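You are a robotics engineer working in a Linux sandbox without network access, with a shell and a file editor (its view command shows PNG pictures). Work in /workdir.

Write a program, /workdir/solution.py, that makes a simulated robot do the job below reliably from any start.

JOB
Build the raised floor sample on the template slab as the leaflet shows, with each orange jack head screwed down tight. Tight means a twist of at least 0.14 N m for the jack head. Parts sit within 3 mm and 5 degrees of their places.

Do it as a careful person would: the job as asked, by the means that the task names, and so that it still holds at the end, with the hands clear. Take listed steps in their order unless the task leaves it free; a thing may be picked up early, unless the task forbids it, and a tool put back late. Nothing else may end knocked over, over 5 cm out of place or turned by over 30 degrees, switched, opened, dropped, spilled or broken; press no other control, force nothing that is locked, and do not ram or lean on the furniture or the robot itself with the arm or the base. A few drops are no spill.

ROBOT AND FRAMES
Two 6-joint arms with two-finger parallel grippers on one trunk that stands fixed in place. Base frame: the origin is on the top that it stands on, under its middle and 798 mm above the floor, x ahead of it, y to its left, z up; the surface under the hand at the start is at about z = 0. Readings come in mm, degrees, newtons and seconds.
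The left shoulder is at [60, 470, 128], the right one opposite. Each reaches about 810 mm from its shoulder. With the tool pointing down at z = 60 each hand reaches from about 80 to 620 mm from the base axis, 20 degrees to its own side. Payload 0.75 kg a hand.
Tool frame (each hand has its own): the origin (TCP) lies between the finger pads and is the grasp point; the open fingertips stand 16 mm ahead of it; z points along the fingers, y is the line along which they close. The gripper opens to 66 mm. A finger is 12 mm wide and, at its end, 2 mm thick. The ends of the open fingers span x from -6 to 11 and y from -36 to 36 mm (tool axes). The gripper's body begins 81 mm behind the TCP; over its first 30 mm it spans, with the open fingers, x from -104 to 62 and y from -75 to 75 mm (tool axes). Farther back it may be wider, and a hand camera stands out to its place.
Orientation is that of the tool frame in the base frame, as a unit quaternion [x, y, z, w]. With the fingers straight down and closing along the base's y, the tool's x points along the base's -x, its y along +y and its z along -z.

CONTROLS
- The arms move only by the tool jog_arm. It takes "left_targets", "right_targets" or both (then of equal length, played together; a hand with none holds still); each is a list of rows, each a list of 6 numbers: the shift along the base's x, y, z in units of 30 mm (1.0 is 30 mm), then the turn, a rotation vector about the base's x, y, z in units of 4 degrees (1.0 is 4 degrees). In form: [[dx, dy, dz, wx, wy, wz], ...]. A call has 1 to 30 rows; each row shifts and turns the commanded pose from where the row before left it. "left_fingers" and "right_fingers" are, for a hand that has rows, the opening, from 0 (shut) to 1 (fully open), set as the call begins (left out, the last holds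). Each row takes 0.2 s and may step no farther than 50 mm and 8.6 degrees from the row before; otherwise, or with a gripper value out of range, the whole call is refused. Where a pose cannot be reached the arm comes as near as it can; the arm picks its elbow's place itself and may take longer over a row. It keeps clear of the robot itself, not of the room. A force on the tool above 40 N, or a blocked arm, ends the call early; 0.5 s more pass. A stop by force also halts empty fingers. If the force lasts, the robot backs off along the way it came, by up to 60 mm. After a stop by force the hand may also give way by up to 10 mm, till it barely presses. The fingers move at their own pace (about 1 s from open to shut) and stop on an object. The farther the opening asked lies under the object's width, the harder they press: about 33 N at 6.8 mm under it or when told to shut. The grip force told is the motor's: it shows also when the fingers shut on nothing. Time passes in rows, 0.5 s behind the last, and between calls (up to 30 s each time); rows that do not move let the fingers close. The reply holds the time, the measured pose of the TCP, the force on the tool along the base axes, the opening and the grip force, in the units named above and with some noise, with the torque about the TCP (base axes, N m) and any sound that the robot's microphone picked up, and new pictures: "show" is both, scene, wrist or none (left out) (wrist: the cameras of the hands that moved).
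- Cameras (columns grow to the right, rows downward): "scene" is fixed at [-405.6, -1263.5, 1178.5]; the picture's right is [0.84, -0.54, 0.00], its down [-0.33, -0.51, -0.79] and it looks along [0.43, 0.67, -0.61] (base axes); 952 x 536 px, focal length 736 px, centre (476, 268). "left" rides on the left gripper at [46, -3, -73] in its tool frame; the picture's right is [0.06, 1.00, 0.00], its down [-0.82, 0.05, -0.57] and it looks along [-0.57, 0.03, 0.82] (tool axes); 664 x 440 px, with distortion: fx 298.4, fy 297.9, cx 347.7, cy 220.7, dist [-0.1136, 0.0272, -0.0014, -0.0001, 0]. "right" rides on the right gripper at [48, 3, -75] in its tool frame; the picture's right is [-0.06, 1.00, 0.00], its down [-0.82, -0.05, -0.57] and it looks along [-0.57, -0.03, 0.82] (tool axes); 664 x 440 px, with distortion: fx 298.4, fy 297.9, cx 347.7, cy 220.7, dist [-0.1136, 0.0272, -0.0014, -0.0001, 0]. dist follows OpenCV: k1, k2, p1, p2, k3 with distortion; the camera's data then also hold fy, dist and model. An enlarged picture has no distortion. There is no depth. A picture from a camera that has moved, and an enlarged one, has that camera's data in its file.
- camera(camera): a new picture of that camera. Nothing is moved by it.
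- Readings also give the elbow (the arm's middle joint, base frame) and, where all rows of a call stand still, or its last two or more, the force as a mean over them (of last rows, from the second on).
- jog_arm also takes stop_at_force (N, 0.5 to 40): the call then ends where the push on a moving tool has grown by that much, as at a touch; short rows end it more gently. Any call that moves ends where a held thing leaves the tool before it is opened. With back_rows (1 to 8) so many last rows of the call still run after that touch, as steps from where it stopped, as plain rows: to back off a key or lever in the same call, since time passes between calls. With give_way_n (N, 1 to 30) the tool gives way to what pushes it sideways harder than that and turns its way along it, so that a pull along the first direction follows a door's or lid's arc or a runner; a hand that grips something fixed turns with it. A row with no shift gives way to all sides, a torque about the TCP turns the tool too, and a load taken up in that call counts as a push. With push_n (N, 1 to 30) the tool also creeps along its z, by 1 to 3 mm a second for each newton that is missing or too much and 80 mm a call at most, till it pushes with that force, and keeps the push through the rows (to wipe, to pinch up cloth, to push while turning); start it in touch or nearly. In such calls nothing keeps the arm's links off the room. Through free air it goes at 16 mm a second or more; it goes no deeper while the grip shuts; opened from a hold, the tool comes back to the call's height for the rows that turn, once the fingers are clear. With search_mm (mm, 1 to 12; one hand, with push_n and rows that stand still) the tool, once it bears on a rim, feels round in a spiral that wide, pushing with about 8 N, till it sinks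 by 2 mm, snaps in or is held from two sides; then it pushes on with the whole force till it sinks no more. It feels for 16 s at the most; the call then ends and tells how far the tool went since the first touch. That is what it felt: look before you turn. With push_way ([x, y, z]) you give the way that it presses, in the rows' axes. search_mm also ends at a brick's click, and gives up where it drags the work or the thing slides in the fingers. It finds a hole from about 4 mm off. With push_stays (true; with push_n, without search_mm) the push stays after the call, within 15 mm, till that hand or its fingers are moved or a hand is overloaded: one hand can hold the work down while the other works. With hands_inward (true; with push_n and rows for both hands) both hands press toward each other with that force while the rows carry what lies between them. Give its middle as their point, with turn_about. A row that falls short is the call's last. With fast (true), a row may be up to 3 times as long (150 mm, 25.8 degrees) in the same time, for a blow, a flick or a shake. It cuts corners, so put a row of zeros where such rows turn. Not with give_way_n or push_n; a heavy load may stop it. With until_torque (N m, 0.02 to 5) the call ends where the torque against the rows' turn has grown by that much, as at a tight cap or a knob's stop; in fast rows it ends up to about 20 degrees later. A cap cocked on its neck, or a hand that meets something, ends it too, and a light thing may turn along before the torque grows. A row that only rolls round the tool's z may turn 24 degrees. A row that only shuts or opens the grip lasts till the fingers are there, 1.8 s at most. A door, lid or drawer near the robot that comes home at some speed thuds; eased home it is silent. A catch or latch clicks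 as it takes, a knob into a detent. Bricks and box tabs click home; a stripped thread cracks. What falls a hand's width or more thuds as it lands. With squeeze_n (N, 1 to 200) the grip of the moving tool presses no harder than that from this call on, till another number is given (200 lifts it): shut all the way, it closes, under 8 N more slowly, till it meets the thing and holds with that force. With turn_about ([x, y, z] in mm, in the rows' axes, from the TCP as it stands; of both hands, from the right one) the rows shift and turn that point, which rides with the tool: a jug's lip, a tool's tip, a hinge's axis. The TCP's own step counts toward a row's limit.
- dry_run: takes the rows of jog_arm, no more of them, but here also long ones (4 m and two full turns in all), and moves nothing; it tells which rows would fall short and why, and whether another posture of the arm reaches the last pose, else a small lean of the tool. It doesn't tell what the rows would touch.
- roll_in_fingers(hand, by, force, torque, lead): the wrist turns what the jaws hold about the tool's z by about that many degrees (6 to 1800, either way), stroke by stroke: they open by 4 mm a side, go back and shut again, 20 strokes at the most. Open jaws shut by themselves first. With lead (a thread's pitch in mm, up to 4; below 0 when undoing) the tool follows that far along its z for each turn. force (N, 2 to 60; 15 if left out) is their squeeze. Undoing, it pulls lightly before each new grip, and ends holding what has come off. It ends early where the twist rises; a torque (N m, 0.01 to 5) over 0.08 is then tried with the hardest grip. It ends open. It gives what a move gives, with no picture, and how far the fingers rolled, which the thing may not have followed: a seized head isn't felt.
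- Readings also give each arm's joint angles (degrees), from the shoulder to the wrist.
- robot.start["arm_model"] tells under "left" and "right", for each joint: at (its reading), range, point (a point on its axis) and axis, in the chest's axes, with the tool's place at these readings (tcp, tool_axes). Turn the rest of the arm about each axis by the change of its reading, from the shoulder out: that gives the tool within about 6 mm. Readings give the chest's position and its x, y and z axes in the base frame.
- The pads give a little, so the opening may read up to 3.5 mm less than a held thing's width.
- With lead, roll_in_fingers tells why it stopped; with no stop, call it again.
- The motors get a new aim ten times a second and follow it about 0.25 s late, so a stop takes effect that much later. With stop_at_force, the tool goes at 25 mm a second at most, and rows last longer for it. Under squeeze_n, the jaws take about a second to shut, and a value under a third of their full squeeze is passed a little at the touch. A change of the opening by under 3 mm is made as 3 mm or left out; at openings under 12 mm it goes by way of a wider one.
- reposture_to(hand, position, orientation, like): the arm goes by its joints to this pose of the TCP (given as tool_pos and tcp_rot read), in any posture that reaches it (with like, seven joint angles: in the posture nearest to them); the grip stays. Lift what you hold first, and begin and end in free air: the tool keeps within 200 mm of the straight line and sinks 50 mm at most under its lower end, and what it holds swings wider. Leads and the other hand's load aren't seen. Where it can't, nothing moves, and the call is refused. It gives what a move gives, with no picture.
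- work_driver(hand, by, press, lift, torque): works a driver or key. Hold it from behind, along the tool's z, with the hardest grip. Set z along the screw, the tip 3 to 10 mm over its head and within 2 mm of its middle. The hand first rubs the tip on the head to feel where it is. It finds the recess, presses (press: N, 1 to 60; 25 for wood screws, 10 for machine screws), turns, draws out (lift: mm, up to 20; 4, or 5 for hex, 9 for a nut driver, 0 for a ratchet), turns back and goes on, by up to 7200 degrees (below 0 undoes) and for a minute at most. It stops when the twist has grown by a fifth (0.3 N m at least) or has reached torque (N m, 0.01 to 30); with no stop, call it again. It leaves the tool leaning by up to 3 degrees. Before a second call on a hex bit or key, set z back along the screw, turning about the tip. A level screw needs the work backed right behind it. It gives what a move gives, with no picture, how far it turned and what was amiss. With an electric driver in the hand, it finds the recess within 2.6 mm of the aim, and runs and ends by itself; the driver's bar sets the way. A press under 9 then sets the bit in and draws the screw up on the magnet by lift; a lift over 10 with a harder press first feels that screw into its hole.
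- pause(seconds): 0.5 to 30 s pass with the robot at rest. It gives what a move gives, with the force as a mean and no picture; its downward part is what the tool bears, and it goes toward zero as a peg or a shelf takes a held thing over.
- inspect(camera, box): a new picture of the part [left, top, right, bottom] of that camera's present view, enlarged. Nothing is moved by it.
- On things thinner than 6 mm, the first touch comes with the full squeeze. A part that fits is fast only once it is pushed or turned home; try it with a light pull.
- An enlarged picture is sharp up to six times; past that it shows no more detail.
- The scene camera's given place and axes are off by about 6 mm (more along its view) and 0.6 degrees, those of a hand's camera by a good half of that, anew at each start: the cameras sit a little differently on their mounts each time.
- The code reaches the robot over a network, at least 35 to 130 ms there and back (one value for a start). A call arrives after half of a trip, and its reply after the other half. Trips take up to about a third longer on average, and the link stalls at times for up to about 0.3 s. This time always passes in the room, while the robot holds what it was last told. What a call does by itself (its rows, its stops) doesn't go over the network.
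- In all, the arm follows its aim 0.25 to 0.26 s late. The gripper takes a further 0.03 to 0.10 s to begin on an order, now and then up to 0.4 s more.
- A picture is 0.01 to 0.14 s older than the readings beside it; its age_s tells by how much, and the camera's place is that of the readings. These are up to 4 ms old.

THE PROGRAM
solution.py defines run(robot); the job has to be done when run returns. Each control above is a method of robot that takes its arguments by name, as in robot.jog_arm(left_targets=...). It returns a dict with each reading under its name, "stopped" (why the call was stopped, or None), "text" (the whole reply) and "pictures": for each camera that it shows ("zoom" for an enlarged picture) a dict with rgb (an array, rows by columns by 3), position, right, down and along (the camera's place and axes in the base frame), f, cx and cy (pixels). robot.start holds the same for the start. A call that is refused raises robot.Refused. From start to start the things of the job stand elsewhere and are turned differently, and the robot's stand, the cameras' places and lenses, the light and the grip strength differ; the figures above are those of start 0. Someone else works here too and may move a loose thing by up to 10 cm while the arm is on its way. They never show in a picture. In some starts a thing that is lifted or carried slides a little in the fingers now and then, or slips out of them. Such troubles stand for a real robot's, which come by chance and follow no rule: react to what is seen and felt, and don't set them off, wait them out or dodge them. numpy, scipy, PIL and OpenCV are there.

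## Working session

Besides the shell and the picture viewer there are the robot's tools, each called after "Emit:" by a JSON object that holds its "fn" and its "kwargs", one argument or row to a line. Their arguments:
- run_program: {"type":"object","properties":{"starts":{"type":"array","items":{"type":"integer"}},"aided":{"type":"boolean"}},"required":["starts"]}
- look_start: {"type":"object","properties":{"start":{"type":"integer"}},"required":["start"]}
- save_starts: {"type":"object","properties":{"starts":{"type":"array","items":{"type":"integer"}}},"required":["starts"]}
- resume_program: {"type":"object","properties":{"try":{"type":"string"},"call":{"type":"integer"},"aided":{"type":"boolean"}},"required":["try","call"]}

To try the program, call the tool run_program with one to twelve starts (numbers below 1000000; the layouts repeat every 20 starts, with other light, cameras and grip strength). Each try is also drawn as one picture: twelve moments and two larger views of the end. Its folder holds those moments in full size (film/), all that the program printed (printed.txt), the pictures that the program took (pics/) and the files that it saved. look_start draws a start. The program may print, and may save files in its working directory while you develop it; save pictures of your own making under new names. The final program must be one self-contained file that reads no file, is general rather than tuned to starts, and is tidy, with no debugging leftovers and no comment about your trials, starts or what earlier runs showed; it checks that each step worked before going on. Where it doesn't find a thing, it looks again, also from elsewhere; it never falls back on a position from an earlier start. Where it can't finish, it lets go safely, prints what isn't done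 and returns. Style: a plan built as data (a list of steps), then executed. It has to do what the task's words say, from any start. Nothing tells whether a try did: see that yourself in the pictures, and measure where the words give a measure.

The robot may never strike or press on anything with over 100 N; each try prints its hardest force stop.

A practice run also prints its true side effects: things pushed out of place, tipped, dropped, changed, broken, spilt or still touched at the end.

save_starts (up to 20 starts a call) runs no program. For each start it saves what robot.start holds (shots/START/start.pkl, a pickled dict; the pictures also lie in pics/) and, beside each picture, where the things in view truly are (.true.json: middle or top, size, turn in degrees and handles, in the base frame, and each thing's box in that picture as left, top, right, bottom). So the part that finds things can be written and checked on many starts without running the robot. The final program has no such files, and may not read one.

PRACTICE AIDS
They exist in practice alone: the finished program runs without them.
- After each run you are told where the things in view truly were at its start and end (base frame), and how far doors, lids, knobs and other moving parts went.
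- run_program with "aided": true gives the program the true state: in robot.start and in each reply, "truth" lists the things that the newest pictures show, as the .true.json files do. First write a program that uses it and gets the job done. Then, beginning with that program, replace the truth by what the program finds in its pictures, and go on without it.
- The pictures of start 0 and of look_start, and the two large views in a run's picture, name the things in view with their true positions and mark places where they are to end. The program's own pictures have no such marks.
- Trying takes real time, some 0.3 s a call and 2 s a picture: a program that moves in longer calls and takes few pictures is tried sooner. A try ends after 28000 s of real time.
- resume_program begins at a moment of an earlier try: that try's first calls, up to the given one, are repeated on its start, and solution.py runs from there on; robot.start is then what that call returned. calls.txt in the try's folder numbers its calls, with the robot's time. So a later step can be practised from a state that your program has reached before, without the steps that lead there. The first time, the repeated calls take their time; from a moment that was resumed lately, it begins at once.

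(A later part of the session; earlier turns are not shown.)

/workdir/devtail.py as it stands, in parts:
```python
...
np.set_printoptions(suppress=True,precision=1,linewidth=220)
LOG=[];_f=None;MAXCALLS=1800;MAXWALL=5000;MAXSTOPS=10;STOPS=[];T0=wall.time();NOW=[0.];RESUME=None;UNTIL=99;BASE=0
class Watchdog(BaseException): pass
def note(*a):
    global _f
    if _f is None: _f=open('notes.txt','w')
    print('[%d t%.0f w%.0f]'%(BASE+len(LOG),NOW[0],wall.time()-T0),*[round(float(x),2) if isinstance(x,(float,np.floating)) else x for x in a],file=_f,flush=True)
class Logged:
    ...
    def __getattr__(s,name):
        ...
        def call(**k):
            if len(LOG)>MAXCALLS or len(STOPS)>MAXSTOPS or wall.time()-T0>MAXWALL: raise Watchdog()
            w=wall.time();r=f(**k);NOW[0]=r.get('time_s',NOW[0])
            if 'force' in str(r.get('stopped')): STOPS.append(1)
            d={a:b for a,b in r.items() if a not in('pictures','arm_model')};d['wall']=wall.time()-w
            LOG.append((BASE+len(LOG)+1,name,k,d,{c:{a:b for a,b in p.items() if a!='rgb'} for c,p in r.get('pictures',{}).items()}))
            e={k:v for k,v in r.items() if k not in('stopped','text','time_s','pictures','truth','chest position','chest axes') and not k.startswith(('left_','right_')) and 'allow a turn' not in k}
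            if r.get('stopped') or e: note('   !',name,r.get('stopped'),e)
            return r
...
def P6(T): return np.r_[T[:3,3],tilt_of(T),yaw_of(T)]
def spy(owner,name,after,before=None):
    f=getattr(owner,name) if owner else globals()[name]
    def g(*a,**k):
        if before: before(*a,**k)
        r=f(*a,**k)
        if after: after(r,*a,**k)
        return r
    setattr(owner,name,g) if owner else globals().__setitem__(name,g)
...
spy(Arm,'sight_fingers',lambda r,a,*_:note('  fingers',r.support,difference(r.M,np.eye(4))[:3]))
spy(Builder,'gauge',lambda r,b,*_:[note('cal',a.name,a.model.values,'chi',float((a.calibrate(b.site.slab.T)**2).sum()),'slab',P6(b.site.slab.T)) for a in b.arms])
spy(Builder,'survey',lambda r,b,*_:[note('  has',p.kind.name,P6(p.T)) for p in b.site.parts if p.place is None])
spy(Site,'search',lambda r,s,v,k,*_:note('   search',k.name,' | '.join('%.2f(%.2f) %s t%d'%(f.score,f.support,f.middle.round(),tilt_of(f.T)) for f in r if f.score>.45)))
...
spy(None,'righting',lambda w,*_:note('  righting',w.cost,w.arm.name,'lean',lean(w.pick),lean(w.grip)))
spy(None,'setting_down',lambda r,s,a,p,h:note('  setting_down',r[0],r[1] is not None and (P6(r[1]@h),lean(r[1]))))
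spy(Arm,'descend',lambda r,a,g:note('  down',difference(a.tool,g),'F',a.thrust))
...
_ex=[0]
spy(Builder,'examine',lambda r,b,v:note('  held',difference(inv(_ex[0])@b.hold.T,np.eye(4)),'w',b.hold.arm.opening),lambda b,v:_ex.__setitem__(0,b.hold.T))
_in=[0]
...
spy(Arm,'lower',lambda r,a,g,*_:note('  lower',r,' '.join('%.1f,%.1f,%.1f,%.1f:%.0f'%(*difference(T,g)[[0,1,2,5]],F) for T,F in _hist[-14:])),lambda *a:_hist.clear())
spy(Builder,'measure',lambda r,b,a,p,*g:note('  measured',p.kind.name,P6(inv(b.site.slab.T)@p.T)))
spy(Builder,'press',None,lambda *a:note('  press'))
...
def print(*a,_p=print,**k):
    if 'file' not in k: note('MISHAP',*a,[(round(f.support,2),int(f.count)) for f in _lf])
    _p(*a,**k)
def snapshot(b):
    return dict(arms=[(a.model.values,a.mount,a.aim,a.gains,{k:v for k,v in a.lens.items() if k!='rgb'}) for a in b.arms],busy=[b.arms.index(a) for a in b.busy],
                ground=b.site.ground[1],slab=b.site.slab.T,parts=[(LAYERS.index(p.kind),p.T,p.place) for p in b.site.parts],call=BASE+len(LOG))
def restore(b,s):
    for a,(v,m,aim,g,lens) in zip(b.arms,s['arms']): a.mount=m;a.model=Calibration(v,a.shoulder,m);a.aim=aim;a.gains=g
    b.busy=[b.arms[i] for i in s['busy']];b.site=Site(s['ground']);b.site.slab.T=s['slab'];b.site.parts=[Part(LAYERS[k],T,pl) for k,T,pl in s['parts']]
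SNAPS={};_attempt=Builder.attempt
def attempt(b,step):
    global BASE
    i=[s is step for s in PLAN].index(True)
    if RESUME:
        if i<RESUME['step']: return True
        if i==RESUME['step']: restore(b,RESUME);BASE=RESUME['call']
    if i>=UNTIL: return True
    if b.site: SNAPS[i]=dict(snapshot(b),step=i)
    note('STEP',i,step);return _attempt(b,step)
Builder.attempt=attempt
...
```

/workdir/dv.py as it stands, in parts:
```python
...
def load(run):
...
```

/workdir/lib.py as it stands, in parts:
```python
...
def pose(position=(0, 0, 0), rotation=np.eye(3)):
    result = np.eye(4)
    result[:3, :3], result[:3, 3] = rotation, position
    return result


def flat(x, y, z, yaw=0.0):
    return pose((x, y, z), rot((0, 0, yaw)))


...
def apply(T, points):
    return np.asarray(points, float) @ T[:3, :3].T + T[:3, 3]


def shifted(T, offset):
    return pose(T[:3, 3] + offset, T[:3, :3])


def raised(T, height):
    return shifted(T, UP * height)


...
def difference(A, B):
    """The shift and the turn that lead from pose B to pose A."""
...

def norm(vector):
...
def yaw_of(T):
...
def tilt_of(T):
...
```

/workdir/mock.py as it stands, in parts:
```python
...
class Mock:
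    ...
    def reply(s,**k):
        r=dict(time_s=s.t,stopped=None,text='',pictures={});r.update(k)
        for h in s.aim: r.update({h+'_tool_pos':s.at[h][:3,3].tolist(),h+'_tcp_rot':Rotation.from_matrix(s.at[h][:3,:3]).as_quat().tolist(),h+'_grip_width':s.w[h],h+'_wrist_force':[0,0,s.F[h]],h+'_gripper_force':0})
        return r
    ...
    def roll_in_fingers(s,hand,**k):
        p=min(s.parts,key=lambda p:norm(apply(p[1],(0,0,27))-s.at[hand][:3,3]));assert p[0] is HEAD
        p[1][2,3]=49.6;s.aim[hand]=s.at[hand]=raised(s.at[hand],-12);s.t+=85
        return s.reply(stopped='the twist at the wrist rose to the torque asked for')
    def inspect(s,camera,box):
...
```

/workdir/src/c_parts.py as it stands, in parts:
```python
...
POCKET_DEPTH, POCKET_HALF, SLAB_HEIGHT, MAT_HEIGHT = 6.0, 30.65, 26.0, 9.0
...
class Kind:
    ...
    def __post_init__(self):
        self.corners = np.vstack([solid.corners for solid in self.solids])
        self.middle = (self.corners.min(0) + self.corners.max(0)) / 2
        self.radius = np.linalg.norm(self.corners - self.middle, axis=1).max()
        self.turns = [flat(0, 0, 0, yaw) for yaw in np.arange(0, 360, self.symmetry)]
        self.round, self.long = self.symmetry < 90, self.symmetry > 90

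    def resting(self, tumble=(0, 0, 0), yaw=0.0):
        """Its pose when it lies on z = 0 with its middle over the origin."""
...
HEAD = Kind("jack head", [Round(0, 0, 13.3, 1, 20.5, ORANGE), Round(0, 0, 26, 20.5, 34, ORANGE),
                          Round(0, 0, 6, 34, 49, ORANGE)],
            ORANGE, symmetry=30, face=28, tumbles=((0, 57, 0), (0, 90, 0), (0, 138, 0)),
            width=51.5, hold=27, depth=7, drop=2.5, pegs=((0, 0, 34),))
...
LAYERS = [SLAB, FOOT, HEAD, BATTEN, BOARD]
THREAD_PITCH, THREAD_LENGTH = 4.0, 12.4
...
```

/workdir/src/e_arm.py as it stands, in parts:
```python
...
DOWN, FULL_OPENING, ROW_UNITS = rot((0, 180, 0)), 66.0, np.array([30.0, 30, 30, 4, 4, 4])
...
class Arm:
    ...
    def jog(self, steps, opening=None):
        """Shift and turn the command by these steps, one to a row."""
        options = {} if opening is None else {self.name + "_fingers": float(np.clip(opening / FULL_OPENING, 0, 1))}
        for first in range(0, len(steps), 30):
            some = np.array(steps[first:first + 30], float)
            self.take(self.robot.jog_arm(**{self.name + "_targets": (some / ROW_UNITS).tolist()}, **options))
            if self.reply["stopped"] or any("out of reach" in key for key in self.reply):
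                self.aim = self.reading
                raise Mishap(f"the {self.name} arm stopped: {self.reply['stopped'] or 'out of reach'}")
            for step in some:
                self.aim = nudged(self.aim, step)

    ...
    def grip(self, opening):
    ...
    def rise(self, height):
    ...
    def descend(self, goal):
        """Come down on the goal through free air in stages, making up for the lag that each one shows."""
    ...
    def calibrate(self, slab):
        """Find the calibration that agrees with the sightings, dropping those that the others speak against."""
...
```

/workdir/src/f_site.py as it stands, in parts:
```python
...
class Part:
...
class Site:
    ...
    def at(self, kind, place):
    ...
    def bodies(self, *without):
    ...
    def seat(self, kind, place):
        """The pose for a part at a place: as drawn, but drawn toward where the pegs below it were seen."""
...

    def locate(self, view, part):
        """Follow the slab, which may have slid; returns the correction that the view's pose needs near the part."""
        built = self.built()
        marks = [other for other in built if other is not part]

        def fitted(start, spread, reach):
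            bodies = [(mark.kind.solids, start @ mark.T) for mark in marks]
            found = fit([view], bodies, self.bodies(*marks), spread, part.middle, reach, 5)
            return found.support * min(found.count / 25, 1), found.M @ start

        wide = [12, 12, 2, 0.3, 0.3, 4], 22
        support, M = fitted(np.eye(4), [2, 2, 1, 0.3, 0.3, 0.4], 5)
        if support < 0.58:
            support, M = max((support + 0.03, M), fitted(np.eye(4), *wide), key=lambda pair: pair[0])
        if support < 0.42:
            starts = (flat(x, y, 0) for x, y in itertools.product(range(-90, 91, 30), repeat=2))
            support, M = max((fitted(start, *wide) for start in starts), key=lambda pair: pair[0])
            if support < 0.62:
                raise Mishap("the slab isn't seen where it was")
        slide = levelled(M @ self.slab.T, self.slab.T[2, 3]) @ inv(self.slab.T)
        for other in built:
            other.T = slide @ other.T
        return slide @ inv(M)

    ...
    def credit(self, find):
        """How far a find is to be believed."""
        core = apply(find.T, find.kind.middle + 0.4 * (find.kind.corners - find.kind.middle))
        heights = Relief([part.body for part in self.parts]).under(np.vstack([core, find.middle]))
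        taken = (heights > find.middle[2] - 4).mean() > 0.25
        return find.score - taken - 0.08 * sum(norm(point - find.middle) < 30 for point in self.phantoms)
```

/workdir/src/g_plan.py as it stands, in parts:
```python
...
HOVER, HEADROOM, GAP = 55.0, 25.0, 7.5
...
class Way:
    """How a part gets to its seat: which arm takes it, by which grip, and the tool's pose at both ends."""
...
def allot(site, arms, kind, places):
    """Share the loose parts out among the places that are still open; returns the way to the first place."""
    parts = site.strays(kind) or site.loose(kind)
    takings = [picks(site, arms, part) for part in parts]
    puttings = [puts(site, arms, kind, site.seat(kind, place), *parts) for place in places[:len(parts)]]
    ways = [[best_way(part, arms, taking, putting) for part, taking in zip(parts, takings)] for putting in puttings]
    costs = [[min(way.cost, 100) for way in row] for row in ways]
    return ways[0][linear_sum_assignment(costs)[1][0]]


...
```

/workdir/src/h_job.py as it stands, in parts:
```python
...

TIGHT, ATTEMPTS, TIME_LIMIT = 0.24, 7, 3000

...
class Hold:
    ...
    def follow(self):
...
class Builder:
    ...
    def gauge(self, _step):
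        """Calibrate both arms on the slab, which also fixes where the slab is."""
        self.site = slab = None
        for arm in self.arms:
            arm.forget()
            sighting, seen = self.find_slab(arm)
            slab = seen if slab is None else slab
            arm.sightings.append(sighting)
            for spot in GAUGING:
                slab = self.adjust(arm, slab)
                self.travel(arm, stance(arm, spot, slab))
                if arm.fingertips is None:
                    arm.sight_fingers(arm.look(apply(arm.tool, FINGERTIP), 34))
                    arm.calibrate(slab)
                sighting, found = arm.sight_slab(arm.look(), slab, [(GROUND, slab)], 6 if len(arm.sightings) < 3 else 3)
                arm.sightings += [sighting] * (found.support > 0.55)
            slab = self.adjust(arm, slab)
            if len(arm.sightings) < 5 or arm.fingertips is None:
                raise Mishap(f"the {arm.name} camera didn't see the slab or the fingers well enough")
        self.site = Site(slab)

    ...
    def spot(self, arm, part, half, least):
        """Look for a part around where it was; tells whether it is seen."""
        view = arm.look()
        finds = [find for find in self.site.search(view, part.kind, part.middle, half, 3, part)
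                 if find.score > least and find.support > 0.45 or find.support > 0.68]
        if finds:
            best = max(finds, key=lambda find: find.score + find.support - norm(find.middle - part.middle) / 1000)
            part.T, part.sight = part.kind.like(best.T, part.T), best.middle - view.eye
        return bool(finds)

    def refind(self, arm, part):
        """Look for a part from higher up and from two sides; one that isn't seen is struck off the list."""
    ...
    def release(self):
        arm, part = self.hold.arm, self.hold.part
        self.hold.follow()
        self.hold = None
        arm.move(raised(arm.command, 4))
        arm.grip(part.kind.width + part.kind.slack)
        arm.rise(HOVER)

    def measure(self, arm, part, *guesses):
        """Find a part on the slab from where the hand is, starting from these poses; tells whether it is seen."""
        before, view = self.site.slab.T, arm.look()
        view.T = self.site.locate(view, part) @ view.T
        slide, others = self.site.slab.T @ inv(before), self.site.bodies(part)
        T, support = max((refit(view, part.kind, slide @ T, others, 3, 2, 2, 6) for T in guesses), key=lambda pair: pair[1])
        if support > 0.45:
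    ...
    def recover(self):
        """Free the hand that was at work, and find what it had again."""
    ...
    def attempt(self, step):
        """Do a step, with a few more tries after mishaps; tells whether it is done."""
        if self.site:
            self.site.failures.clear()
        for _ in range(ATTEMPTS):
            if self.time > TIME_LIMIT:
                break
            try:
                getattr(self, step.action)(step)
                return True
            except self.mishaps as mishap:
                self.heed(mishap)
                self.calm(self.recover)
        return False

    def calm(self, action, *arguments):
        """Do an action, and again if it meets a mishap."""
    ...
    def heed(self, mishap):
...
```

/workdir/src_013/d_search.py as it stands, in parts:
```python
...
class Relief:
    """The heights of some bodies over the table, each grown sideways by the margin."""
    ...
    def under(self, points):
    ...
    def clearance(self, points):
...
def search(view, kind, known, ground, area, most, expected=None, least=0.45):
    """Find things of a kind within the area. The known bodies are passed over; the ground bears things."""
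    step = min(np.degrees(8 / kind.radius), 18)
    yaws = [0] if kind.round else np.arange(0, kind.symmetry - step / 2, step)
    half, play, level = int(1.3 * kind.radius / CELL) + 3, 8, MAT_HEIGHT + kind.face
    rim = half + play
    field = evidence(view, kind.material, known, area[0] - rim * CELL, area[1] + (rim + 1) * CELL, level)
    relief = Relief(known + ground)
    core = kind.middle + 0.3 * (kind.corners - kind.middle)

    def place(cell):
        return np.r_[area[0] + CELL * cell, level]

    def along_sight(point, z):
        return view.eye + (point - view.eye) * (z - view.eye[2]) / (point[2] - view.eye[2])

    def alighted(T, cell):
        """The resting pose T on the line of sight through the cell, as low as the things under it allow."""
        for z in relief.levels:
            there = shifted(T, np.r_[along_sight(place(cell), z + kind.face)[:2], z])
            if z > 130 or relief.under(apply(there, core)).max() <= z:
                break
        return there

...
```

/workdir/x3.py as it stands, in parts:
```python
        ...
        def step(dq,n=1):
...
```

```bash
cd /workdir; python3 - <<'E'
def sub(path,a,b):
    s=open(path).read(); assert s.count(a)==1,(path,a,s.count(a))
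    open(path,'w').write(s.replace(a,b))
p='/workdir/src/h_job.py'
sub(p,'''        self.hold = None
        if hold:
            hold.follow()
            kind, middle = hold.part.kind, hold.part.middle
            hold.part.T = shifted(kind.resting(yaw=yaw_of(hold.part.T)), np.r_[middle[:2], MAT_HEIGHT])
        elif arm.opening > 20:
            arm.grip(arm.opening + GAP)
        arm.rise(HOVER)
        if hold:
            self.refind(arm, hold.part)
''','''        self.hold = None
        if hold:
            hold.follow()
            self.site.let_fall(hold.part)
        arm.grip(arm.opening + 2 * GAP)
        arm.rise(HOVER)
        if hold:
            self.refind(arm, hold.part)
''')
sub(p,'''        for _ in range(ATTEMPTS):
            if self.time > TIME_LIMIT:
                break
            try:
                getattr(self, step.action)(step)
                return True
            except self.mishaps as mishap:
                self.heed(mishap)
                self.calm(self.recover)
        return False
''','''        for tries in range(ATTEMPTS):
            try:
                if tries:
                    self.recover()
                getattr(self, step.action)(step)
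                return True
            except self.mishaps as mishap:
                self.heed(mishap)
            if self.time > TIME_LIMIT:
                break
        self.calm(self.recover)
        return False
''')
sub(p,"TIGHT, ATTEMPTS, TIME_LIMIT = 0.24, 7, 3000","TIGHT, ATTEMPTS, TIME_LIMIT = 0.24, 9, 3000")
sub(p,'''                arm.sightings += [sighting] * (found.support > 0.55)
''','''                if found.support > 0.55:
                    arm.sightings.append(sighting)
''')
sub(p,"or find.support > 0.68]","or find.support > 0.65]")
p='/workdir/src/f_site.py'
sub(p,'''    def locate(self, view, part):''','''    def let_fall(self, part):
        """Guess where a part has come to lie that has left the fingers: straight below."""
        T = shifted(part.kind.resting(yaw=yaw_of(part.T)), part.middle * (1, 1, 0))
        part.T = raised(T, -Relief(self.bodies(part)).clearance(apply(T, part.kind.core)))

    def locate(self, view, part):''')
sub(p,'''        core = apply(find.T, find.kind.middle + 0.4 * (find.kind.corners - find.kind.middle))
        heights = Relief([part.body for part in self.parts]).under(np.vstack([core, find.middle]))
        taken = (heights > find.middle[2] - 4).mean() > 0.25
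''','''        heights = Relief([part.body for part in self.parts]).under(apply(find.T, find.kind.core))
        taken = (heights > find.middle[2] - 4).mean() > 0.25
''')
sub(p,'''        part.T = raised(T, -Relief(self.bodies(part)).clearance(apply(T, part.kind.core)))
''','''        part.T = raised(T, Relief(self.bodies(part)).under(apply(T, part.kind.core)).max())
''')
p='/workdir/src/c_parts.py'
sub(p,'''        self.radius = np.linalg.norm(self.corners''','''        self.core = np.vstack([self.middle + 0.35 * (self.corners - self.middle), self.middle])
        self.radius = np.linalg.norm(self.corners''')
p='/workdir/src/d_search.py'
sub(p,'''    core = kind.middle + 0.3 * (kind.corners - kind.middle)
''','')
sub(p,"relief.under(apply(there, core))","relief.under(apply(there, kind.core))")
p='/workdir/src/g_plan.py'
sub(p,'''    costs = [[min(way.cost, 100) for way in row] for row in ways]
''','''    costs = [[min(way.cost, 200 if row is ways[0] else 100) for way in row] for row in ways]
''')
p='/workdir/src/e_arm.py'
sub(p,'''        self.aim = self.reading
        return abs(self.reply.get("fingers rolled", 0)), "torque asked for" in (self.reply["stopped"] or "")''','''        self.aim, reply = self.reading, self.reply
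        if self.opening < FULL_OPENING - 4:
            self.grip(FULL_OPENING)
        return abs(reply.get("fingers rolled", 0)), "torque asked for" in (reply["stopped"] or "")''')
# ---- harness
p='/workdir/devtail.py'
sub(p,"MAXWALL=5000","MAXWALL=3900")
sub(p,"if r.get('stopped') or e: note(","if name!='inspect' and (r.get('stopped') or e): note(")
sub(p,"'chi',float((a.calibrate(b.site.slab.T)**2).sum()),","'n',len(a.sightings),")
sub(p,"spy(None,'setting_down'","spy(None,'shifting',lambda w,*_:note('  shifting',w.cost,w.arm.name))\nspy(None,'reaching',lambda r,*_:note('  reaching',r[0].name,P6(r[1])))\nspy(None,'setting_down'")
sub(p,"note('  held',diff","note('  held',r,diff")
sub(p,"note('  measured',p.kind.name,","note('  measured',r,p.kind.name,")
sub(p,"spy(Builder,'survey',lambda r,b,*_:[note('  has',p.kind.name,P6(p.T)) for p in b.site.parts if p.place is None])","spy(Builder,'survey',lambda r,b,*_:note('  has',sum(p.place is None for p in b.site.parts),' | '.join('%s %s t%d'%(p.kind.name[-6:],p.middle[:2].round(),tilt_of(p.T)) for p in b.site.parts if p.place is None)))")
sub(p,"parts=[(LAYERS.index(p.kind),p.T,p.place) for p in b.site.parts]","parts=[(LAYERS.index(p.kind),p.T,p.sight,p.place,p.way and (b.arms.index(p.way.arm),p.way.put)) for p in b.site.parts]")
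sub(p,"[Part(LAYERS[k],T,pl) for k,T,pl in s['parts']]","[Part(LAYERS[k],T,si,pl,w and Way(0,arm=b.arms[w[0]],put=w[1])) for k,T,si,pl,w in s['parts']]")
sub(p,"    note('STEP',i,step);return _attempt(b,step)","""    note('STEP',i,step);ok=_attempt(b,step)
    if ok and i==TWIST:
        try: twist_test(b,step)
        except Mishap as m: note('twist test',m)
        ok=_attempt(b,step)
    return ok
TWIST=None
def twist_test(b,step):
    a=b.busy[0];g=pose(apply(b.site.seat(HEAD,step.place),(0,0,HEAD.hold-THREAD_LENGTH-3)),b.goal[:3,:3])
    a.descend(g);a.grip(0);a.grip(0);R=a.reading;out=[]
    for i in range(17):
        if i: a.jog([[0,0,0,0,0,1.5 if i<13 else 4]])
        out.append('%.1f:%.2f'%(difference(a.reading,R)[5],a.reply[a.name+'_torque'][2]))
    note('  twist',' '.join(out));a.grip(66);a.rise(55)""")
s=open('/workdir/mock.py').read()
s=s.replace("return s.reply(stopped='the twist at the wrist rose to the torque asked for')","return s.reply(stopped='the twist at the wrist rose to the torque asked for',**{'fingers rolled':1080 if z0>55 else 5})")
s=s.replace("p[1][2,3]=49.6;s.aim[hand]=s.at[hand]=raised(s.at[hand],-12);s.t+=85","z0=p[1][2,3];p[1][2,3]=49.6;s.aim[hand]=s.at[hand]=raised(s.at[hand],49.6-z0)@flat(0,0,0,40);s.t+=50")
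s=s.replace("'_gripper_force':0}","'_gripper_force':0,h+'_torque':[0,0,0]}")
open('/workdir/mock.py','w').write(s)
E
echo "TWIST=6" > x_twist.py; ./mk.sh x_twist.py
export OMP_NUM_THREADS=1; (timeout 280 python3 mock.py 13 > /tmp/m13.txt 2>&1 &) ; timeout 280 python3 mock.py 0 > /tmp/m0.txt 2>&1; sleep 15; for n in 0 13; do tail -3 /tmp/m$n.txt; grep -c . mock/$n/notes.txt; grep 'MISHAP\|MOCK\|has\|FINAL\|END\|right.ng\|shifting' mock/$n/notes.txt | cut -c1-330; done
```

```text
323
[51 t70 w63]   has 12 rboard [ 530. -140.] t0 | k head [ 493. -313.] t0 | rboard [530.  79.] t0 | k foot [328. 334.] t0 | batten [ 350. -225.] t0 | k foot [ 309. -379.] t0 | k foot [ 371. -293.] t0 | k foot [501. 271.] t0 | k head [425. 424.] t0 | k head [310. 476.] t0 | k head [ 459. -487.] t56 | batten [306. 175.] t0
[252 t465 w77]   righting 16.6 right lean 10.0 46.81
[567 t1088 w103] END
[567 t1088 w103] FINAL jack foot [ 60.  95.  -6.   0. -90.]
[567 t1088 w103] FINAL jack foot [ 60. -95.  -6.   0. 180.]
[567 t1088 w103] FINAL jack foot [-60.   95.   -6.    0.1  90. ]
[567 t1088 w103] FINAL jack foot [-60.  -94.9  -6.    0.1  90. ]
[567 t1088 w103] FINAL batten [59.7 -0.2 48.6  0.1 90. ]
[567 t1088 w103] FINAL floorboard [  0.  -28.5  78.6   0.   -0.1]
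[567 t1088 w103] FINAL batten [-60.    0.1  48.6   0.1 -90. ]
[567 t1088 w103] FINAL floorboard [  0.   28.5  78.6   0.1 179.9]
[567 t1088 w103] FINAL jack head [-59.9  95.   14.6   0.1  64. ]
[567 t1088 w103] FINAL jack head [ -59.9  -95.    14.6    0.1 -120.6]
[567 t1088 w103] FINAL jack head [  60.    95.1   14.6    0.1 -111. ]
[567 t1088 w103] FINAL jack head [  60.1  -95.1   14.6    0.1 -160. ]
the right arm stopped: out of reach
Not done: screw jack head at (60, 95); set jack head at (-60, 95); screw jack head at (-60, 95); set batten at (60, 0); set batten at (-60, 0); set floorboard at (0, 28.5); set floorboard at (0, -28.5); check floorboard at (0, 28.5)
the right arm stopped: out of reach
241
[51 t71 w63]   has 12 batten [350.  65.] t0 | batten [ 350. -325.] t0 | rboard [ 530. -240.] t0 | k head [ 490. -470.] t0 | k foot [436. 359.] t0 | k head [527. 223.] t0 | k foot [ 415. -415.] t0 | rboard [530. -21.] t0 | k foot [ 284. -466.] t0 | k foot [323. 226.] t0 | k head [ 338. -558.] t0 | k head [292. 323.] t0
[335 t707 w83] MISHAP the right arm stopped: out of reach [(0.79, 75), (0.79, 74)]
[336 t708 w83] MISHAP the right arm stopped: out of reach [(0.79, 75), (0.79, 74)]
[337 t709 w83] MISHAP the right arm stopped: out of reach [(0.79, 75), (0.79, 74)]
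[338 t710 w83] MISHAP the right arm stopped: out of reach [(0.79, 75), (0.79, 74)]
[339 t710 w83] MISHAP the right arm stopped: out of reach [(0.79, 75), (0.79, 74)]
[340 t711 w83] MISHAP the right arm stopped: out of reach [(0.79, 75), (0.79, 74)]
[341 t712 w83] MISHAP the right arm stopped: out of reach [(0.79, 75), (0.79, 74)]
[342 t713 w83] MISHAP the right arm stopped: out of reach [(0.79, 75), (0.79, 74)]
[343 t714 w83] MISHAP the right arm stopped: out of reach [(0.79, 75), (0.79, 74)]
[344 t714 w83] MISHAP the right arm stopped: out of reach [(0.79, 75), (0.79, 74)]
[345 t715 w83] MISHAP the right arm stopped: out of reach [(0.79, 75), (0.79, 74)]
[346 t716 w83] MISHAP the right arm stopped: out of reach [(0.79, 75), (0.79, 74)]
[346 t716 w83] MISHAP Not done: screw jack head at (60, 95); set jack head at (-60, 95); screw jack head at (-60, 95); set batten at (60, 0); set batten at (-60, 0); set floorboard at (0, 28.5); set floorboard at (0, -28.5); check floorboard at (0, 28.5) [(0.79, 75), (0.79, 74)]
[347 t722 w83] MISHAP the right arm stopped: out of reach [(0.79, 75), (0.79, 74)]
[349 t724 w83] END
[349 t724 w83] FINAL jack foot [-60.   95.   -6.    0.1  90. ]
[349 t724 w83] FINAL jack foot [-60.  -95.   -6.    0.1   0.1]
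[349 t724 w83] FINAL jack foot [  60.   95.   -6.    0. -180.]
[349 t724 w83] FINAL jack foot [ 60. -95.  -6.   0. -90.]
[349 t724 w83] FINAL batten [   5. -195.  -26.    0.    0.]
[349 t724 w83] FINAL floorboard [ 185. -110.  -26.    0.   90.]
[349 t724 w83] FINAL batten [  5. 195. -26.   0.   0.]
[349 t724 w83] FINAL floorboard [185. 110. -26.   0.  90.]
[349 t724 w83] FINAL jack head [ 182.  353.  -27.    0. -156.]
[349 t724 w83] FINAL jack head [-59.9 -95.1  14.6   0.   95. ]
[349 t724 w83] FINAL jack head [60.  95.  14.6  0.  42. ]
[349 t724 w83] FINAL jack head [ 60.1 -95.2  14.6   0.1 -73. ]
```

```bash
cd /workdir; grep -v search mock/13/notes.txt | sed -n '/STEP 10/,$p' | head -16 | cut -c1-250; grep -A3 righting mock/0/notes.txt | cut -c1-200;  grep setting_down mock/0/notes.txt; python3 -c "
import pickle;s=pickle.load(open('shots/0/start.pkl','rb'));print([(j['range']) for j in s['arm_model']['right']['joints']] if 'joints' in s['arm_model']['right'] else s['arm_model']['right'])"
```

```text
[326 t644 w82] STEP 10 screw jack head at (60, 95)
[326 t644 w82]   reaching right [405.  -35.2  89.2 180.   90. ]
[329 t652 w83]     locate [(0.8, 230)] slab [ 345.1 -130.2   35.     0.    -0. ] corr [-0.  -0.   0.1  0.  -0.  -0. ]
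[329 t652 w83]     refit jack head 0.79 [ 0.  -0.2 12.4 -0.2 -0.2 -0. ]
[329 t652 w83]     refit jack head 0.79 [ 0.  -0.1  6.2 -0.1 -0.1 -0. ]
[329 t652 w83]     refit jack head 0.79 [ 0.  -0.   0.1 -0.  -0.1 -0. ]
[329 t652 w83]   measured True jack head [ 60.   94.9  27.    0.1 -89.9]
[333 t656 w83]   down [-0. -0.  0. -0.  0. -0.] F 0
[334 t706 w83]    ! roll_in_fingers the twist at the wrist rose to the torque asked for {'fingers rolled': 1080}
[335 t707 w83]    ! jog_arm None {'out of reach': [52.0, 45.0, 42.0, -0.0, 93.0, -178.0]}
[335 t707 w83] MISHAP the right arm stopped: out of reach [(0.79, 75), (0.79, 74)]
[336 t708 w83]    ! jog_arm None {'out of reach': [52.0, 45.0, 42.0, -0.0, 93.0, -178.0]}
[336 t708 w83] MISHAP the right arm stopped: out of reach [(0.79, 75), (0.79, 74)]
[337 t709 w83]    ! jog_arm None {'out of reach': [52.0, 45.0, 42.0, -0.0, 93.0, -178.0]}
[337 t709 w83] MISHAP the right arm stopped: out of reach [(0.79, 75), (0.79, 74)]
[338 t710 w83]    ! jog_arm None {'out of reach': [52.0, 45.0, 42.0, -0.0, 93.0, -178.0]}
[252 t465 w77]   righting 16.6 right lean 10.0 46.81
[254 t468 w77]    search jack head 0.76(0.77) [ 459. -486.   24.] t56 | 0.76(0.77) [ 459. -486.   24.] t56
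[258 t472 w77]   down [ 0.  0.  0.  0. -0. -0.] F 0
[260 t475 w77]   took 51.5 0
[260 t475 w78]   setting_down 7.27 (array([ 438.7, -410.3,   10. ,    8.8, -180. ]), 38.0)
{'at': [49.67, 4.02, 0.0, 72.17, 0.05, 104.51, 49.41], 'range': [[-175.0, 175.0], [-104.0, 70.0], [0.0, 0.0], [2.0, 178.0], [-175.0, 175.0], [-105.0, 126.0], [-175.0, 175.0]], 'point': [[60.0, -470.0, -48.0], [60.0, -470.0, 0.0], [60.0, -470.0, 0.0], [112.0, -408.7, 295.1], [237.7, -260.6, 342.9], [300.6, -186.6, 366.8], [299.7, -187.5, 262.0]], 'axis': [[0.0, 0.0, 1.0], [-0.7623, 0.6472, 0.0], [0.0, 0.0, 0.0], [-0.7623, 0.6472, 0.0], [0.6285, 0.7403, 0.2388], [-0.7625, 0.647, 0.0009], [-0.0085, -0.0086, -0.9999]], 'slides': [False, False, False, False, False, False, False], 'tcp': [299.0, -188.3, 167.0], 'tool_axes': [[-1.0, -0.0039, 0.0077], [-0.0039, 1.0, -0.0086], [-0.0077, -0.0086, -0.9999]]}
```

```bash
cd /workdir; sed -i 's/@flat(0,0,0,40);s.t+=50/@flat(0,0,0,-40*np.sign(backward(s.at[hand],np.array([60,470 if hand=="left" else -470,128.]))[5]));s.t+=50/' mock.py; cp solution.py /tmp/sol014.py; cp -r src src_014
(export OMP_NUM_THREADS=1 SOL=/tmp/sol014.py; for n in 13 7 11 17 12 3 5 15 18 10 14 1 6 8 9 16 19 2 4; do timeout 400 nice python3 mock.py $n > /tmp/m$n.txt 2>&1; done) > /dev/null 2>&1 &
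```

```text
(no output)
```

Emit:
{"fn": "run_program", "kwargs": {
  "starts": [40,43,47,51,52,53,55,58]
}}

```text
start 40: the program ran to its end; ended at 1352 s after 638 calls; force stops 0; side effects: none; picture: runs/014_start40/film.png
truly, at the start (base frame, mm): jack foot middle [501.0, 271.0, 29.0], turned -16.0 degrees; jack foot middle [371.0, -293.0, 29.0], turned 107.0 degrees; jack foot middle [328.0, 334.0, 29.0], turned 144.0 degrees; jack foot middle [309.0, -379.0, 29.0], turned 102.0 degrees; pine batten middle [350.0, -225.0, 31.0], turned 0.0 degrees; drilled floorboard middle [530.0, -140.0, 17.0], turned 0.0 degrees; pine batten middle [306.0, 175.0, 31.0], turned 168.0 degrees; drilled floorboard middle [530.0, 80.0, 17.0], turned 0.0 degrees; jack head middle [425.0, 424.0, 26.0], turned 64.0 degrees; jack head middle [459.0, -486.0, 25.0], turned 178.0 degrees; jack head middle [310.0, 476.0, 26.0], turned 69.0 degrees; jack head middle [493.0, -314.0, 35.0], turned 106.0 degrees; template slab middle [345.0, -30.0, 22.0], turned -90.0 degrees; teal work board middle [495.0, -30.0, 5.0], turned -90.0 degrees; leaflet middle [684.0, -30.0, 142.0], turned -90.0 degrees
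truly, at the end (base frame, mm): jack foot middle [405.0, 64.0, 49.0], turned -90.0 degrees; jack foot middle [404.0, -126.0, 49.0], turned 180.0 degrees; jack foot middle [285.0, 65.0, 49.0], turned 0.0 degrees; jack foot middle [285.0, -125.0, 49.0], turned -180.0 degrees; pine batten middle [404.0, -30.0, 106.0], turned 90.0 degrees; drilled floorboard middle [344.0, -58.0, 121.0], turned -90.0 degrees; pine batten middle [285.0, -31.0, 106.0], turned -90.0 degrees; drilled floorboard middle [344.0, -2.0, 121.0], turned 90.0 degrees; jack head middle [285.0, 65.0, 75.0], turned 3.0 degrees; jack head middle [285.0, -125.0, 75.0], turned -43.0 degrees; jack head middle [405.0, 64.0, 75.0], turned 68.0 degrees; jack head middle [404.0, -126.0, 75.0], turned -135.0 degrees

start 43: the program ran to its end; ended at 1280 s after 633 calls; force stops 0; side effects: none; picture: runs/014_start43/film.png
truly, at the start (base frame, mm): jack foot middle [504.0, 260.0, 29.0], turned 16.0 degrees; jack foot middle [459.0, -313.0, 29.0], turned 7.0 degrees; jack foot middle [470.0, 348.0, 29.0], turned 163.0 degrees; jack foot middle [329.0, -336.0, 29.0], turned -14.0 degrees; pine batten middle [303.0, -224.0, 31.0], turned 171.0 degrees; drilled floorboard middle [530.0, -140.0, 17.0], turned 0.0 degrees; pine batten middle [350.0, 165.0, 31.0], turned 0.0 degrees; drilled floorboard middle [530.0, 80.0, 17.0], turned 0.0 degrees; jack head middle [368.0, 279.0, 35.0], turned 111.0 degrees; jack head middle [290.0, -492.0, 25.0], turned -162.0 degrees; jack head middle [346.0, 362.0, 35.0], turned -9.0 degrees; jack head middle [495.0, -406.0, 35.0], turned -147.0 degrees; template slab middle [345.0, -30.0, 22.0], turned -90.0 degrees; teal work board middle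 [495.0, -30.0, 5.0], turned -90.0 degrees; leaflet middle [684.0, -30.0, 142.0], turned -90.0 degrees
truly, at the end (base frame, mm): jack foot middle [405.0, 65.0, 49.0], turned -90.0 degrees; jack foot middle [285.0, -124.0, 49.0], turned 90.0 degrees; jack foot middle [286.0, 66.0, 49.0], turned 90.0 degrees; jack foot middle [405.0, -124.0, 49.0], turned 90.0 degrees; pine batten middle [406.0, -29.0, 106.0], turned -90.0 degrees; drilled floorboard middle [345.0, -59.0, 121.0], turned -90.0 degrees; pine batten middle [286.0, -29.0, 106.0], turned -90.0 degrees; drilled floorboard middle [347.0, 0.0, 121.0], turned 90.0 degrees; jack head middle [405.0, 65.0, 75.0], turned 82.0 degrees; jack head middle [285.0, -124.0, 75.0], turned -21.0 degrees; jack head middle [286.0, 66.0, 75.0], turned 51.0 degrees; jack head middle [405.0, -124.0, 75.0], turned 4.0 degrees
the left arm stopped: stopped in row 5 (left hand): the held thing left the tool; the commanded pose is now the measured one

start 47: the program ran to its end; ended at 738 s after 314 calls; force stops 0; side effects: none; picture: runs/014_start47/film.png
truly, at the start (base frame, mm): jack foot middle [512.0, 427.0, 29.0], turned 123.0 degrees; jack foot middle [523.0, -278.0, 29.0], turned -99.0 degrees; jack foot middle [298.0, 321.0, 29.0], turned 149.0 degrees; jack foot middle [281.0, -255.0, 29.0], turned 25.0 degrees; pine batten middle [350.0, -175.0, 31.0], turned 0.0 degrees; drilled floorboard middle [530.0, -90.0, 17.0], turned 0.0 degrees; pine batten middle [350.0, 215.0, 31.0], turned 0.0 degrees; drilled floorboard middle [530.0, 130.0, 17.0], turned 0.0 degrees; jack head middle [312.0, 423.0, 35.0], turned 37.0 degrees; jack head middle [417.0, -258.0, 35.0], turned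 -177.0 degrees; jack head middle [496.0, 305.0, 35.0], turned -145.0 degrees; jack head middle [328.0, -403.0, 35.0], turned 123.0 degrees; template slab middle [345.0, 20.0, 22.0], turned -90.0 degrees; teal work board middle [495.0, 20.0, 5.0], turned -90.0 degrees; leaflet middle [684.0, 20.0, 142.0], turned -90.0 degrees
truly, at the end (base frame, mm): jack foot middle [285.0, 115.0, 49.0], turned 90.0 degrees; jack foot middle [351.0, -106.0, 55.0], turned 130.0 degrees; jack foot middle [406.0, 115.0, 49.0], turned 90.0 degrees; jack foot middle [286.0, -75.0, 49.0], turned 90.0 degrees; pine batten middle [350.0, -175.0, 31.0], turned 0.0 degrees; drilled floorboard middle [530.0, -90.0, 17.0], turned 0.0 degrees; pine batten middle [350.0, 215.0, 31.0], turned 0.0 degrees; drilled floorboard middle [530.0, 130.0, 17.0], turned 0.0 degrees; jack head middle [312.0, 423.0, 35.0], turned 37.0 degrees; jack head middle [417.0, -258.0, 35.0], turned -177.0 degrees; jack head middle [496.0, 305.0, 35.0], turned -145.0 degrees; jack head middle [351.0, -106.0, 81.0], turned -96.0 degrees
the jack head isn't seen in its place
the jack head isn't seen in its place
the jack head isn't seen in its place
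the jack head isn't seen in its place
the jack head isn't seen in its place
the jack head isn't seen in its place
the jack head isn't seen in its place
the jack head isn't seen in its place
the jack head isn't seen in its place
Not done: screw jack head at (60, -95); set jack head at (-60, -95); screw jack head at (-60, -95); set jack head at (60, 95); screw jack head at (60, 95); set jack head at (-60, 95); screw jack head at (-60, 95); set batten at (60, 0); set batten at (-60, 0); set floorboard at (0, 28.5); set floorboard at (0, -28.5); check floorboard at (0, 28.5)

start 51: the program ran to its end; ended at 1322 s after 591 calls; force stops 0; side effects: none; picture: runs/014_start51/film.png
truly, at the start (base frame, mm): jack foot middle [370.0, 439.0, 25.0], turned 57.0 degrees; jack foot middle [480.0, -332.0, 29.0], turned 12.0 degrees; jack foot middle [529.0, 281.0, 29.0], turned 112.0 degrees; jack foot middle [306.0, -307.0, 29.0], turned 154.0 degrees; pine batten middle [350.0, -225.0, 31.0], turned 0.0 degrees; drilled floorboard middle [530.0, -140.0, 17.0], turned 0.0 degrees; pine batten middle [350.0, 165.0, 31.0], turned 0.0 degrees; drilled floorboard middle [530.0, 80.0, 17.0], turned 0.0 degrees; jack head middle [492.0, 396.0, 35.0], turned 20.0 degrees; jack head middle [450.0, -447.0, 35.0], turned 65.0 degrees; jack head middle [293.0, 298.0, 35.0], turned 81.0 degrees; jack head middle [330.0, -451.0, 35.0], turned 60.0 degrees; template slab middle [345.0, -30.0, 22.0], turned -90.0 degrees; teal work board middle [495.0, -30.0, 5.0], turned -90.0 degrees; leaflet middle [684.0, -30.0, 142.0], turned -90.0 degrees
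truly, at the end (base frame, mm): jack foot middle [285.0, 66.0, 49.0], turned 90.0 degrees; jack foot middle [405.0, -125.0, 49.0], turned 91.0 degrees; jack foot middle [405.0, 66.0, 49.0], turned 180.0 degrees; jack foot middle [285.0, -124.0, 49.0], turned -180.0 degrees; pine batten middle [404.0, -29.0, 106.0], turned 90.0 degrees; drilled floorboard middle [344.0, -58.0, 121.0], turned -90.0 degrees; pine batten middle [285.0, -29.0, 106.0], turned -90.0 degrees; drilled floorboard middle [345.0, 1.0, 121.0], turned 90.0 degrees; jack head middle [405.0, 66.0, 75.0], turned 78.0 degrees; jack head middle [285.0, -124.0, 75.0], turned 124.0 degrees; jack head middle [285.0, 66.0, 75.0], turned 49.0 degrees

start 52: the program ran to its end; ended at 1428 s after 630 calls; force stops 0; side effects: none; picture: runs/014_start52/film.png
truly, at the start (base frame, mm): jack foot middle [490.0, 193.0, 29.0], turned 179.0 degrees; jack foot middle [418.0, -406.0, 29.0], turned 31.0 degrees; jack foot middle [530.0, 276.0, 29.0], turned -1.0 degrees; jack foot middle [266.0, -403.0, 29.0], turned -149.0 degrees; pine batten middle [350.0, -275.0, 31.0], turned 0.0 degrees; drilled floorboard middle [530.0, -190.0, 17.0], turned 0.0 degrees; pine batten middle [350.0, 115.0, 31.0], turned 0.0 degrees; drilled floorboard middle [530.0, 30.0, 17.0], turned 0.0 degrees; jack head middle [444.0, 300.0, 35.0], turned -15.0 degrees; jack head middle [523.0, -439.0, 35.0], turned -92.0 degrees; jack head middle [323.0, 323.0, 35.0], turned 64.0 degrees; jack head middle [279.0, -509.0, 35.0], turned 76.0 degrees; template slab middle [345.0, -80.0, 22.0], turned -90.0 degrees; teal work board middle [495.0, -80.0, 5.0], turned -90.0 degrees; leaflet middle [684.0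, -80.0, 142.0], turned -90.0 degrees
truly, at the end (base frame, mm): jack foot middle [286.0, 16.0, 49.0], turned 90.0 degrees; jack foot middle [405.0, -175.0, 49.0], turned -180.0 degrees; jack foot middle [406.0, 15.0, 49.0], turned -90.0 degrees; jack foot middle [285.0, -174.0, 49.0], turned -90.0 degrees; pine batten middle [405.0, -79.0, 106.0], turned 90.0 degrees; drilled floorboard middle [345.0, -108.0, 121.0], turned -90.0 degrees; pine batten middle [285.0, -79.0, 106.0], turned -90.0 degrees; drilled floorboard middle [345.0, -50.0, 121.0], turned 90.0 degrees; jack head middle [406.0, 15.0, 75.0], turned -45.0 degrees; jack head middle [285.0, -174.0, 75.0], turned -2.0 degrees; jack head middle [286.0, 16.0, 75.0], turned 124.0 degrees; jack head middle [405.0, -175.0, 75.0], turned -104.0 degrees

start 53: the program ran to its end; ended at 2014 s after 639 calls; force stops 0; side effects: none; picture: runs/014_start53/film.png
truly, at the start (base frame, mm): jack foot middle [436.0, 359.0, 20.0], turned -169.0 degrees; jack foot middle [415.0, -415.0, 29.0], turned -90.0 degrees; jack foot middle [323.0, 226.0, 29.0], turned -99.0 degrees; jack foot middle [284.0, -466.0, 29.0], turned -126.0 degrees; pine batten middle [350.0, -325.0, 31.0], turned 0.0 degrees; drilled floorboard middle [530.0, -240.0, 17.0], turned 0.0 degrees; pine batten middle [350.0, 65.0, 31.0], turned 0.0 degrees; drilled floorboard middle [530.0, -20.0, 17.0], turned 0.0 degrees; jack head middle [527.0, 223.0, 35.0], turned -156.0 degrees; jack head middle [490.0, -471.0, 35.0], turned 95.0 degrees; jack head middle [293.0, 322.0, 26.0], turned -138.0 degrees; jack head middle [339.0, -558.0, 35.0], turned -137.0 degrees; template slab middle [345.0, -130.0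, 22.0], turned -90.0 degrees; teal work board middle [495.0, -130.0, 5.0], turned -90.0 degrees; leaflet middle [684.0, -130.0, 142.0], turned -90.0 degrees
truly, at the end (base frame, mm): jack foot middle [285.0, -34.0, 49.0], turned 180.0 degrees; jack foot middle [405.0, -224.0, 49.0], turned 0.0 degrees; jack foot middle [405.0, -34.0, 49.0], turned -90.0 degrees; jack foot middle [284.0, -224.0, 49.0], turned 0.0 degrees; pine batten middle [284.0, -128.0, 106.0], turned 90.0 degrees; drilled floorboard middle [345.0, -157.0, 121.0], turned -90.0 degrees; pine batten middle [405.0, -129.0, 106.0], turned 90.0 degrees; drilled floorboard middle [345.0, -100.0, 121.0], turned -90.0 degrees; jack head middle [405.0, -34.0, 75.0], turned 175.0 degrees; jack head middle [405.0, -224.0, 75.0], turned -115.0 degrees; jack head middle [285.0, -34.0, 75.0], turned -79.0 degrees; jack head middle [284.0, -224.0, 75.0], turned 163.0 degrees; template slab middle [345.0, -130.0, 22.0], turned -90.0 degrees
the jack head isn't down tight
the left arm stopped: out of reach
the left arm stopped: out of reach

start 55: the program ran to its end; ended at 1011 s after 423 calls; force stops 0; side effects: none; picture: runs/014_start55/film.png
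truly, at the start (base frame, mm): jack foot middle [512.0, 351.0, 29.0], turned 152.0 degrees; jack foot middle [384.0, -309.0, 29.0], turned -110.0 degrees; jack foot middle [315.0, 265.0, 29.0], turned 64.0 degrees; jack foot middle [281.0, -393.0, 29.0], turned 7.0 degrees; pine batten middle [350.0, -225.0, 31.0], turned 0.0 degrees; drilled floorboard middle [522.0, -123.0, 17.0], turned -1.0 degrees; pine batten middle [350.0, 165.0, 31.0], turned 0.0 degrees; drilled floorboard middle [530.0, 80.0, 17.0], turned 0.0 degrees; jack head middle [348.0, 488.0, 26.0], turned 83.0 degrees; jack head middle [367.0, -450.0, 35.0], turned 9.0 degrees; jack head middle [423.0, 237.0, 35.0], turned -40.0 degrees; jack head middle [492.0, -432.0, 35.0], turned -138.0 degrees; template slab middle [345.0, -30.0, 22.0], turned -90.0 degrees; teal work board middle [495.0, -30.0, 5.0], turned -90.0 degrees; leaflet middle [684.0, -30.0, 142.0], turned -90.0 degrees
truly, at the end (base frame, mm): jack foot middle [285.0, 65.0, 49.0], turned 90.0 degrees; jack foot middle [285.0, -125.0, 49.0], turned 1.0 degrees; jack foot middle [380.0, 68.0, 55.0], turned -141.0 degrees; jack foot middle [405.0, -125.0, 49.0], turned 90.0 degrees; pine batten middle [350.0, -225.0, 31.0], turned 0.0 degrees; drilled floorboard middle [522.0, -123.0, 17.0], turned -1.0 degrees; pine batten middle [350.0, 165.0, 31.0], turned 0.0 degrees; drilled floorboard middle [530.0, 80.0, 17.0], turned 0.0 degrees; jack head middle [348.0, 488.0, 26.0], turned 83.0 degrees; jack head middle [285.0, -125.0, 75.0], turned -20.0 degrees; jack head middle [380.0, 68.0, 85.0], turned 55.0 degrees; jack head middle [405.0, -125.0, 75.0], turned 11.0 degrees
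the fingers met something
the jack head isn't seen in its place
the jack head isn't seen in its place
the jack head isn't seen in its place
the jack head isn't seen in its place
the jack head isn't seen in its place
the jack head isn't seen in its place
the jack head isn't seen in its place
the jack head isn't seen in its place
Not done: screw jack head at (60, 95); set jack head at (-60, 95); screw jack head at (-60, 95); set batten at (60, 0); set batten at (-60, 0); set floorboard at (0, 28.5); set floorboard at (0, -28.5); check floorboard at (0, 28.5)

start 58: the program ran to its end; ended at 1458 s after 815 calls; force stops 0; side effects: none; picture: runs/014_start58/film.png
truly, at the start (base frame, mm): jack foot middle [463.0, 261.0, 29.0], turned -114.0 degrees; jack foot middle [499.0, -315.0, 29.0], turned 125.0 degrees; jack foot middle [363.0, 254.0, 29.0], turned -125.0 degrees; jack foot middle [500.0, -413.0, 29.0], turned -1.0 degrees; pine batten middle [350.0, -225.0, 31.0], turned 0.0 degrees; drilled floorboard middle [530.0, -140.0, 17.0], turned 0.0 degrees; pine batten middle [350.0, 165.0, 31.0], turned 0.0 degrees; drilled floorboard middle [530.0, 80.0, 17.0], turned 0.0 degrees; jack head middle [375.0, 427.0, 25.0], turned 16.0 degrees; jack head middle [297.0, -343.0, 35.0], turned 131.0 degrees; jack head middle [449.0, 387.0, 35.0], turned -6.0 degrees; jack head middle [297.0, -440.0, 35.0], turned -171.0 degrees; template slab middle [345.0, -30.0, 22.0], turned -90.0 degrees; teal work board middle [495.0, -30.0, 5.0], turned -90.0 degrees; leaflet middle [684.0, -30.0, 142.0], turned -90.0 degrees
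truly, at the end (base frame, mm): jack foot middle [285.0, 64.0, 49.0], turned 180.0 degrees; jack foot middle [405.0, -125.0, 49.0], turned -179.0 degrees; jack foot middle [287.0, 248.0, 29.0], turned -137.0 degrees; jack foot middle [285.0, -125.0, 49.0], turned 91.0 degrees; pine batten middle [350.0, -225.0, 31.0], turned 0.0 degrees; drilled floorboard middle [530.0, -140.0, 17.0], turned 0.0 degrees; pine batten middle [350.0, 165.0, 31.0], turned 0.0 degrees; drilled floorboard middle [530.0, 80.0, 17.0], turned 0.0 degrees; jack head middle [375.0, 427.0, 25.0], turned 16.0 degrees; jack head middle [405.0, -125.0, 75.0], turned 159.0 degrees; jack head middle [287.0, 248.0, 55.0], turned -54.0 degrees; jack head middle [285.0, -125.0, 75.0], turned -47.0 degrees
a jack head isn't where it was
a jack head isn't where it was
the jack head doesn't go into its seat
the jack head doesn't go into its seat
the jack head doesn't go into its seat
the jack head doesn't go into its seat
the jack head doesn't go into its seat
the slab isn't seen where it was
the slab isn't seen where it was
the slab isn't seen where it was
Not done: set jack head at (-60, 95); screw jack head at (-60, 95); set batten at (60, 0); set batten at (-60, 0); set floorboard at (0, 28.5); set floorboard at (0, -28.5); check floorboard at (0, 28.5)
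```

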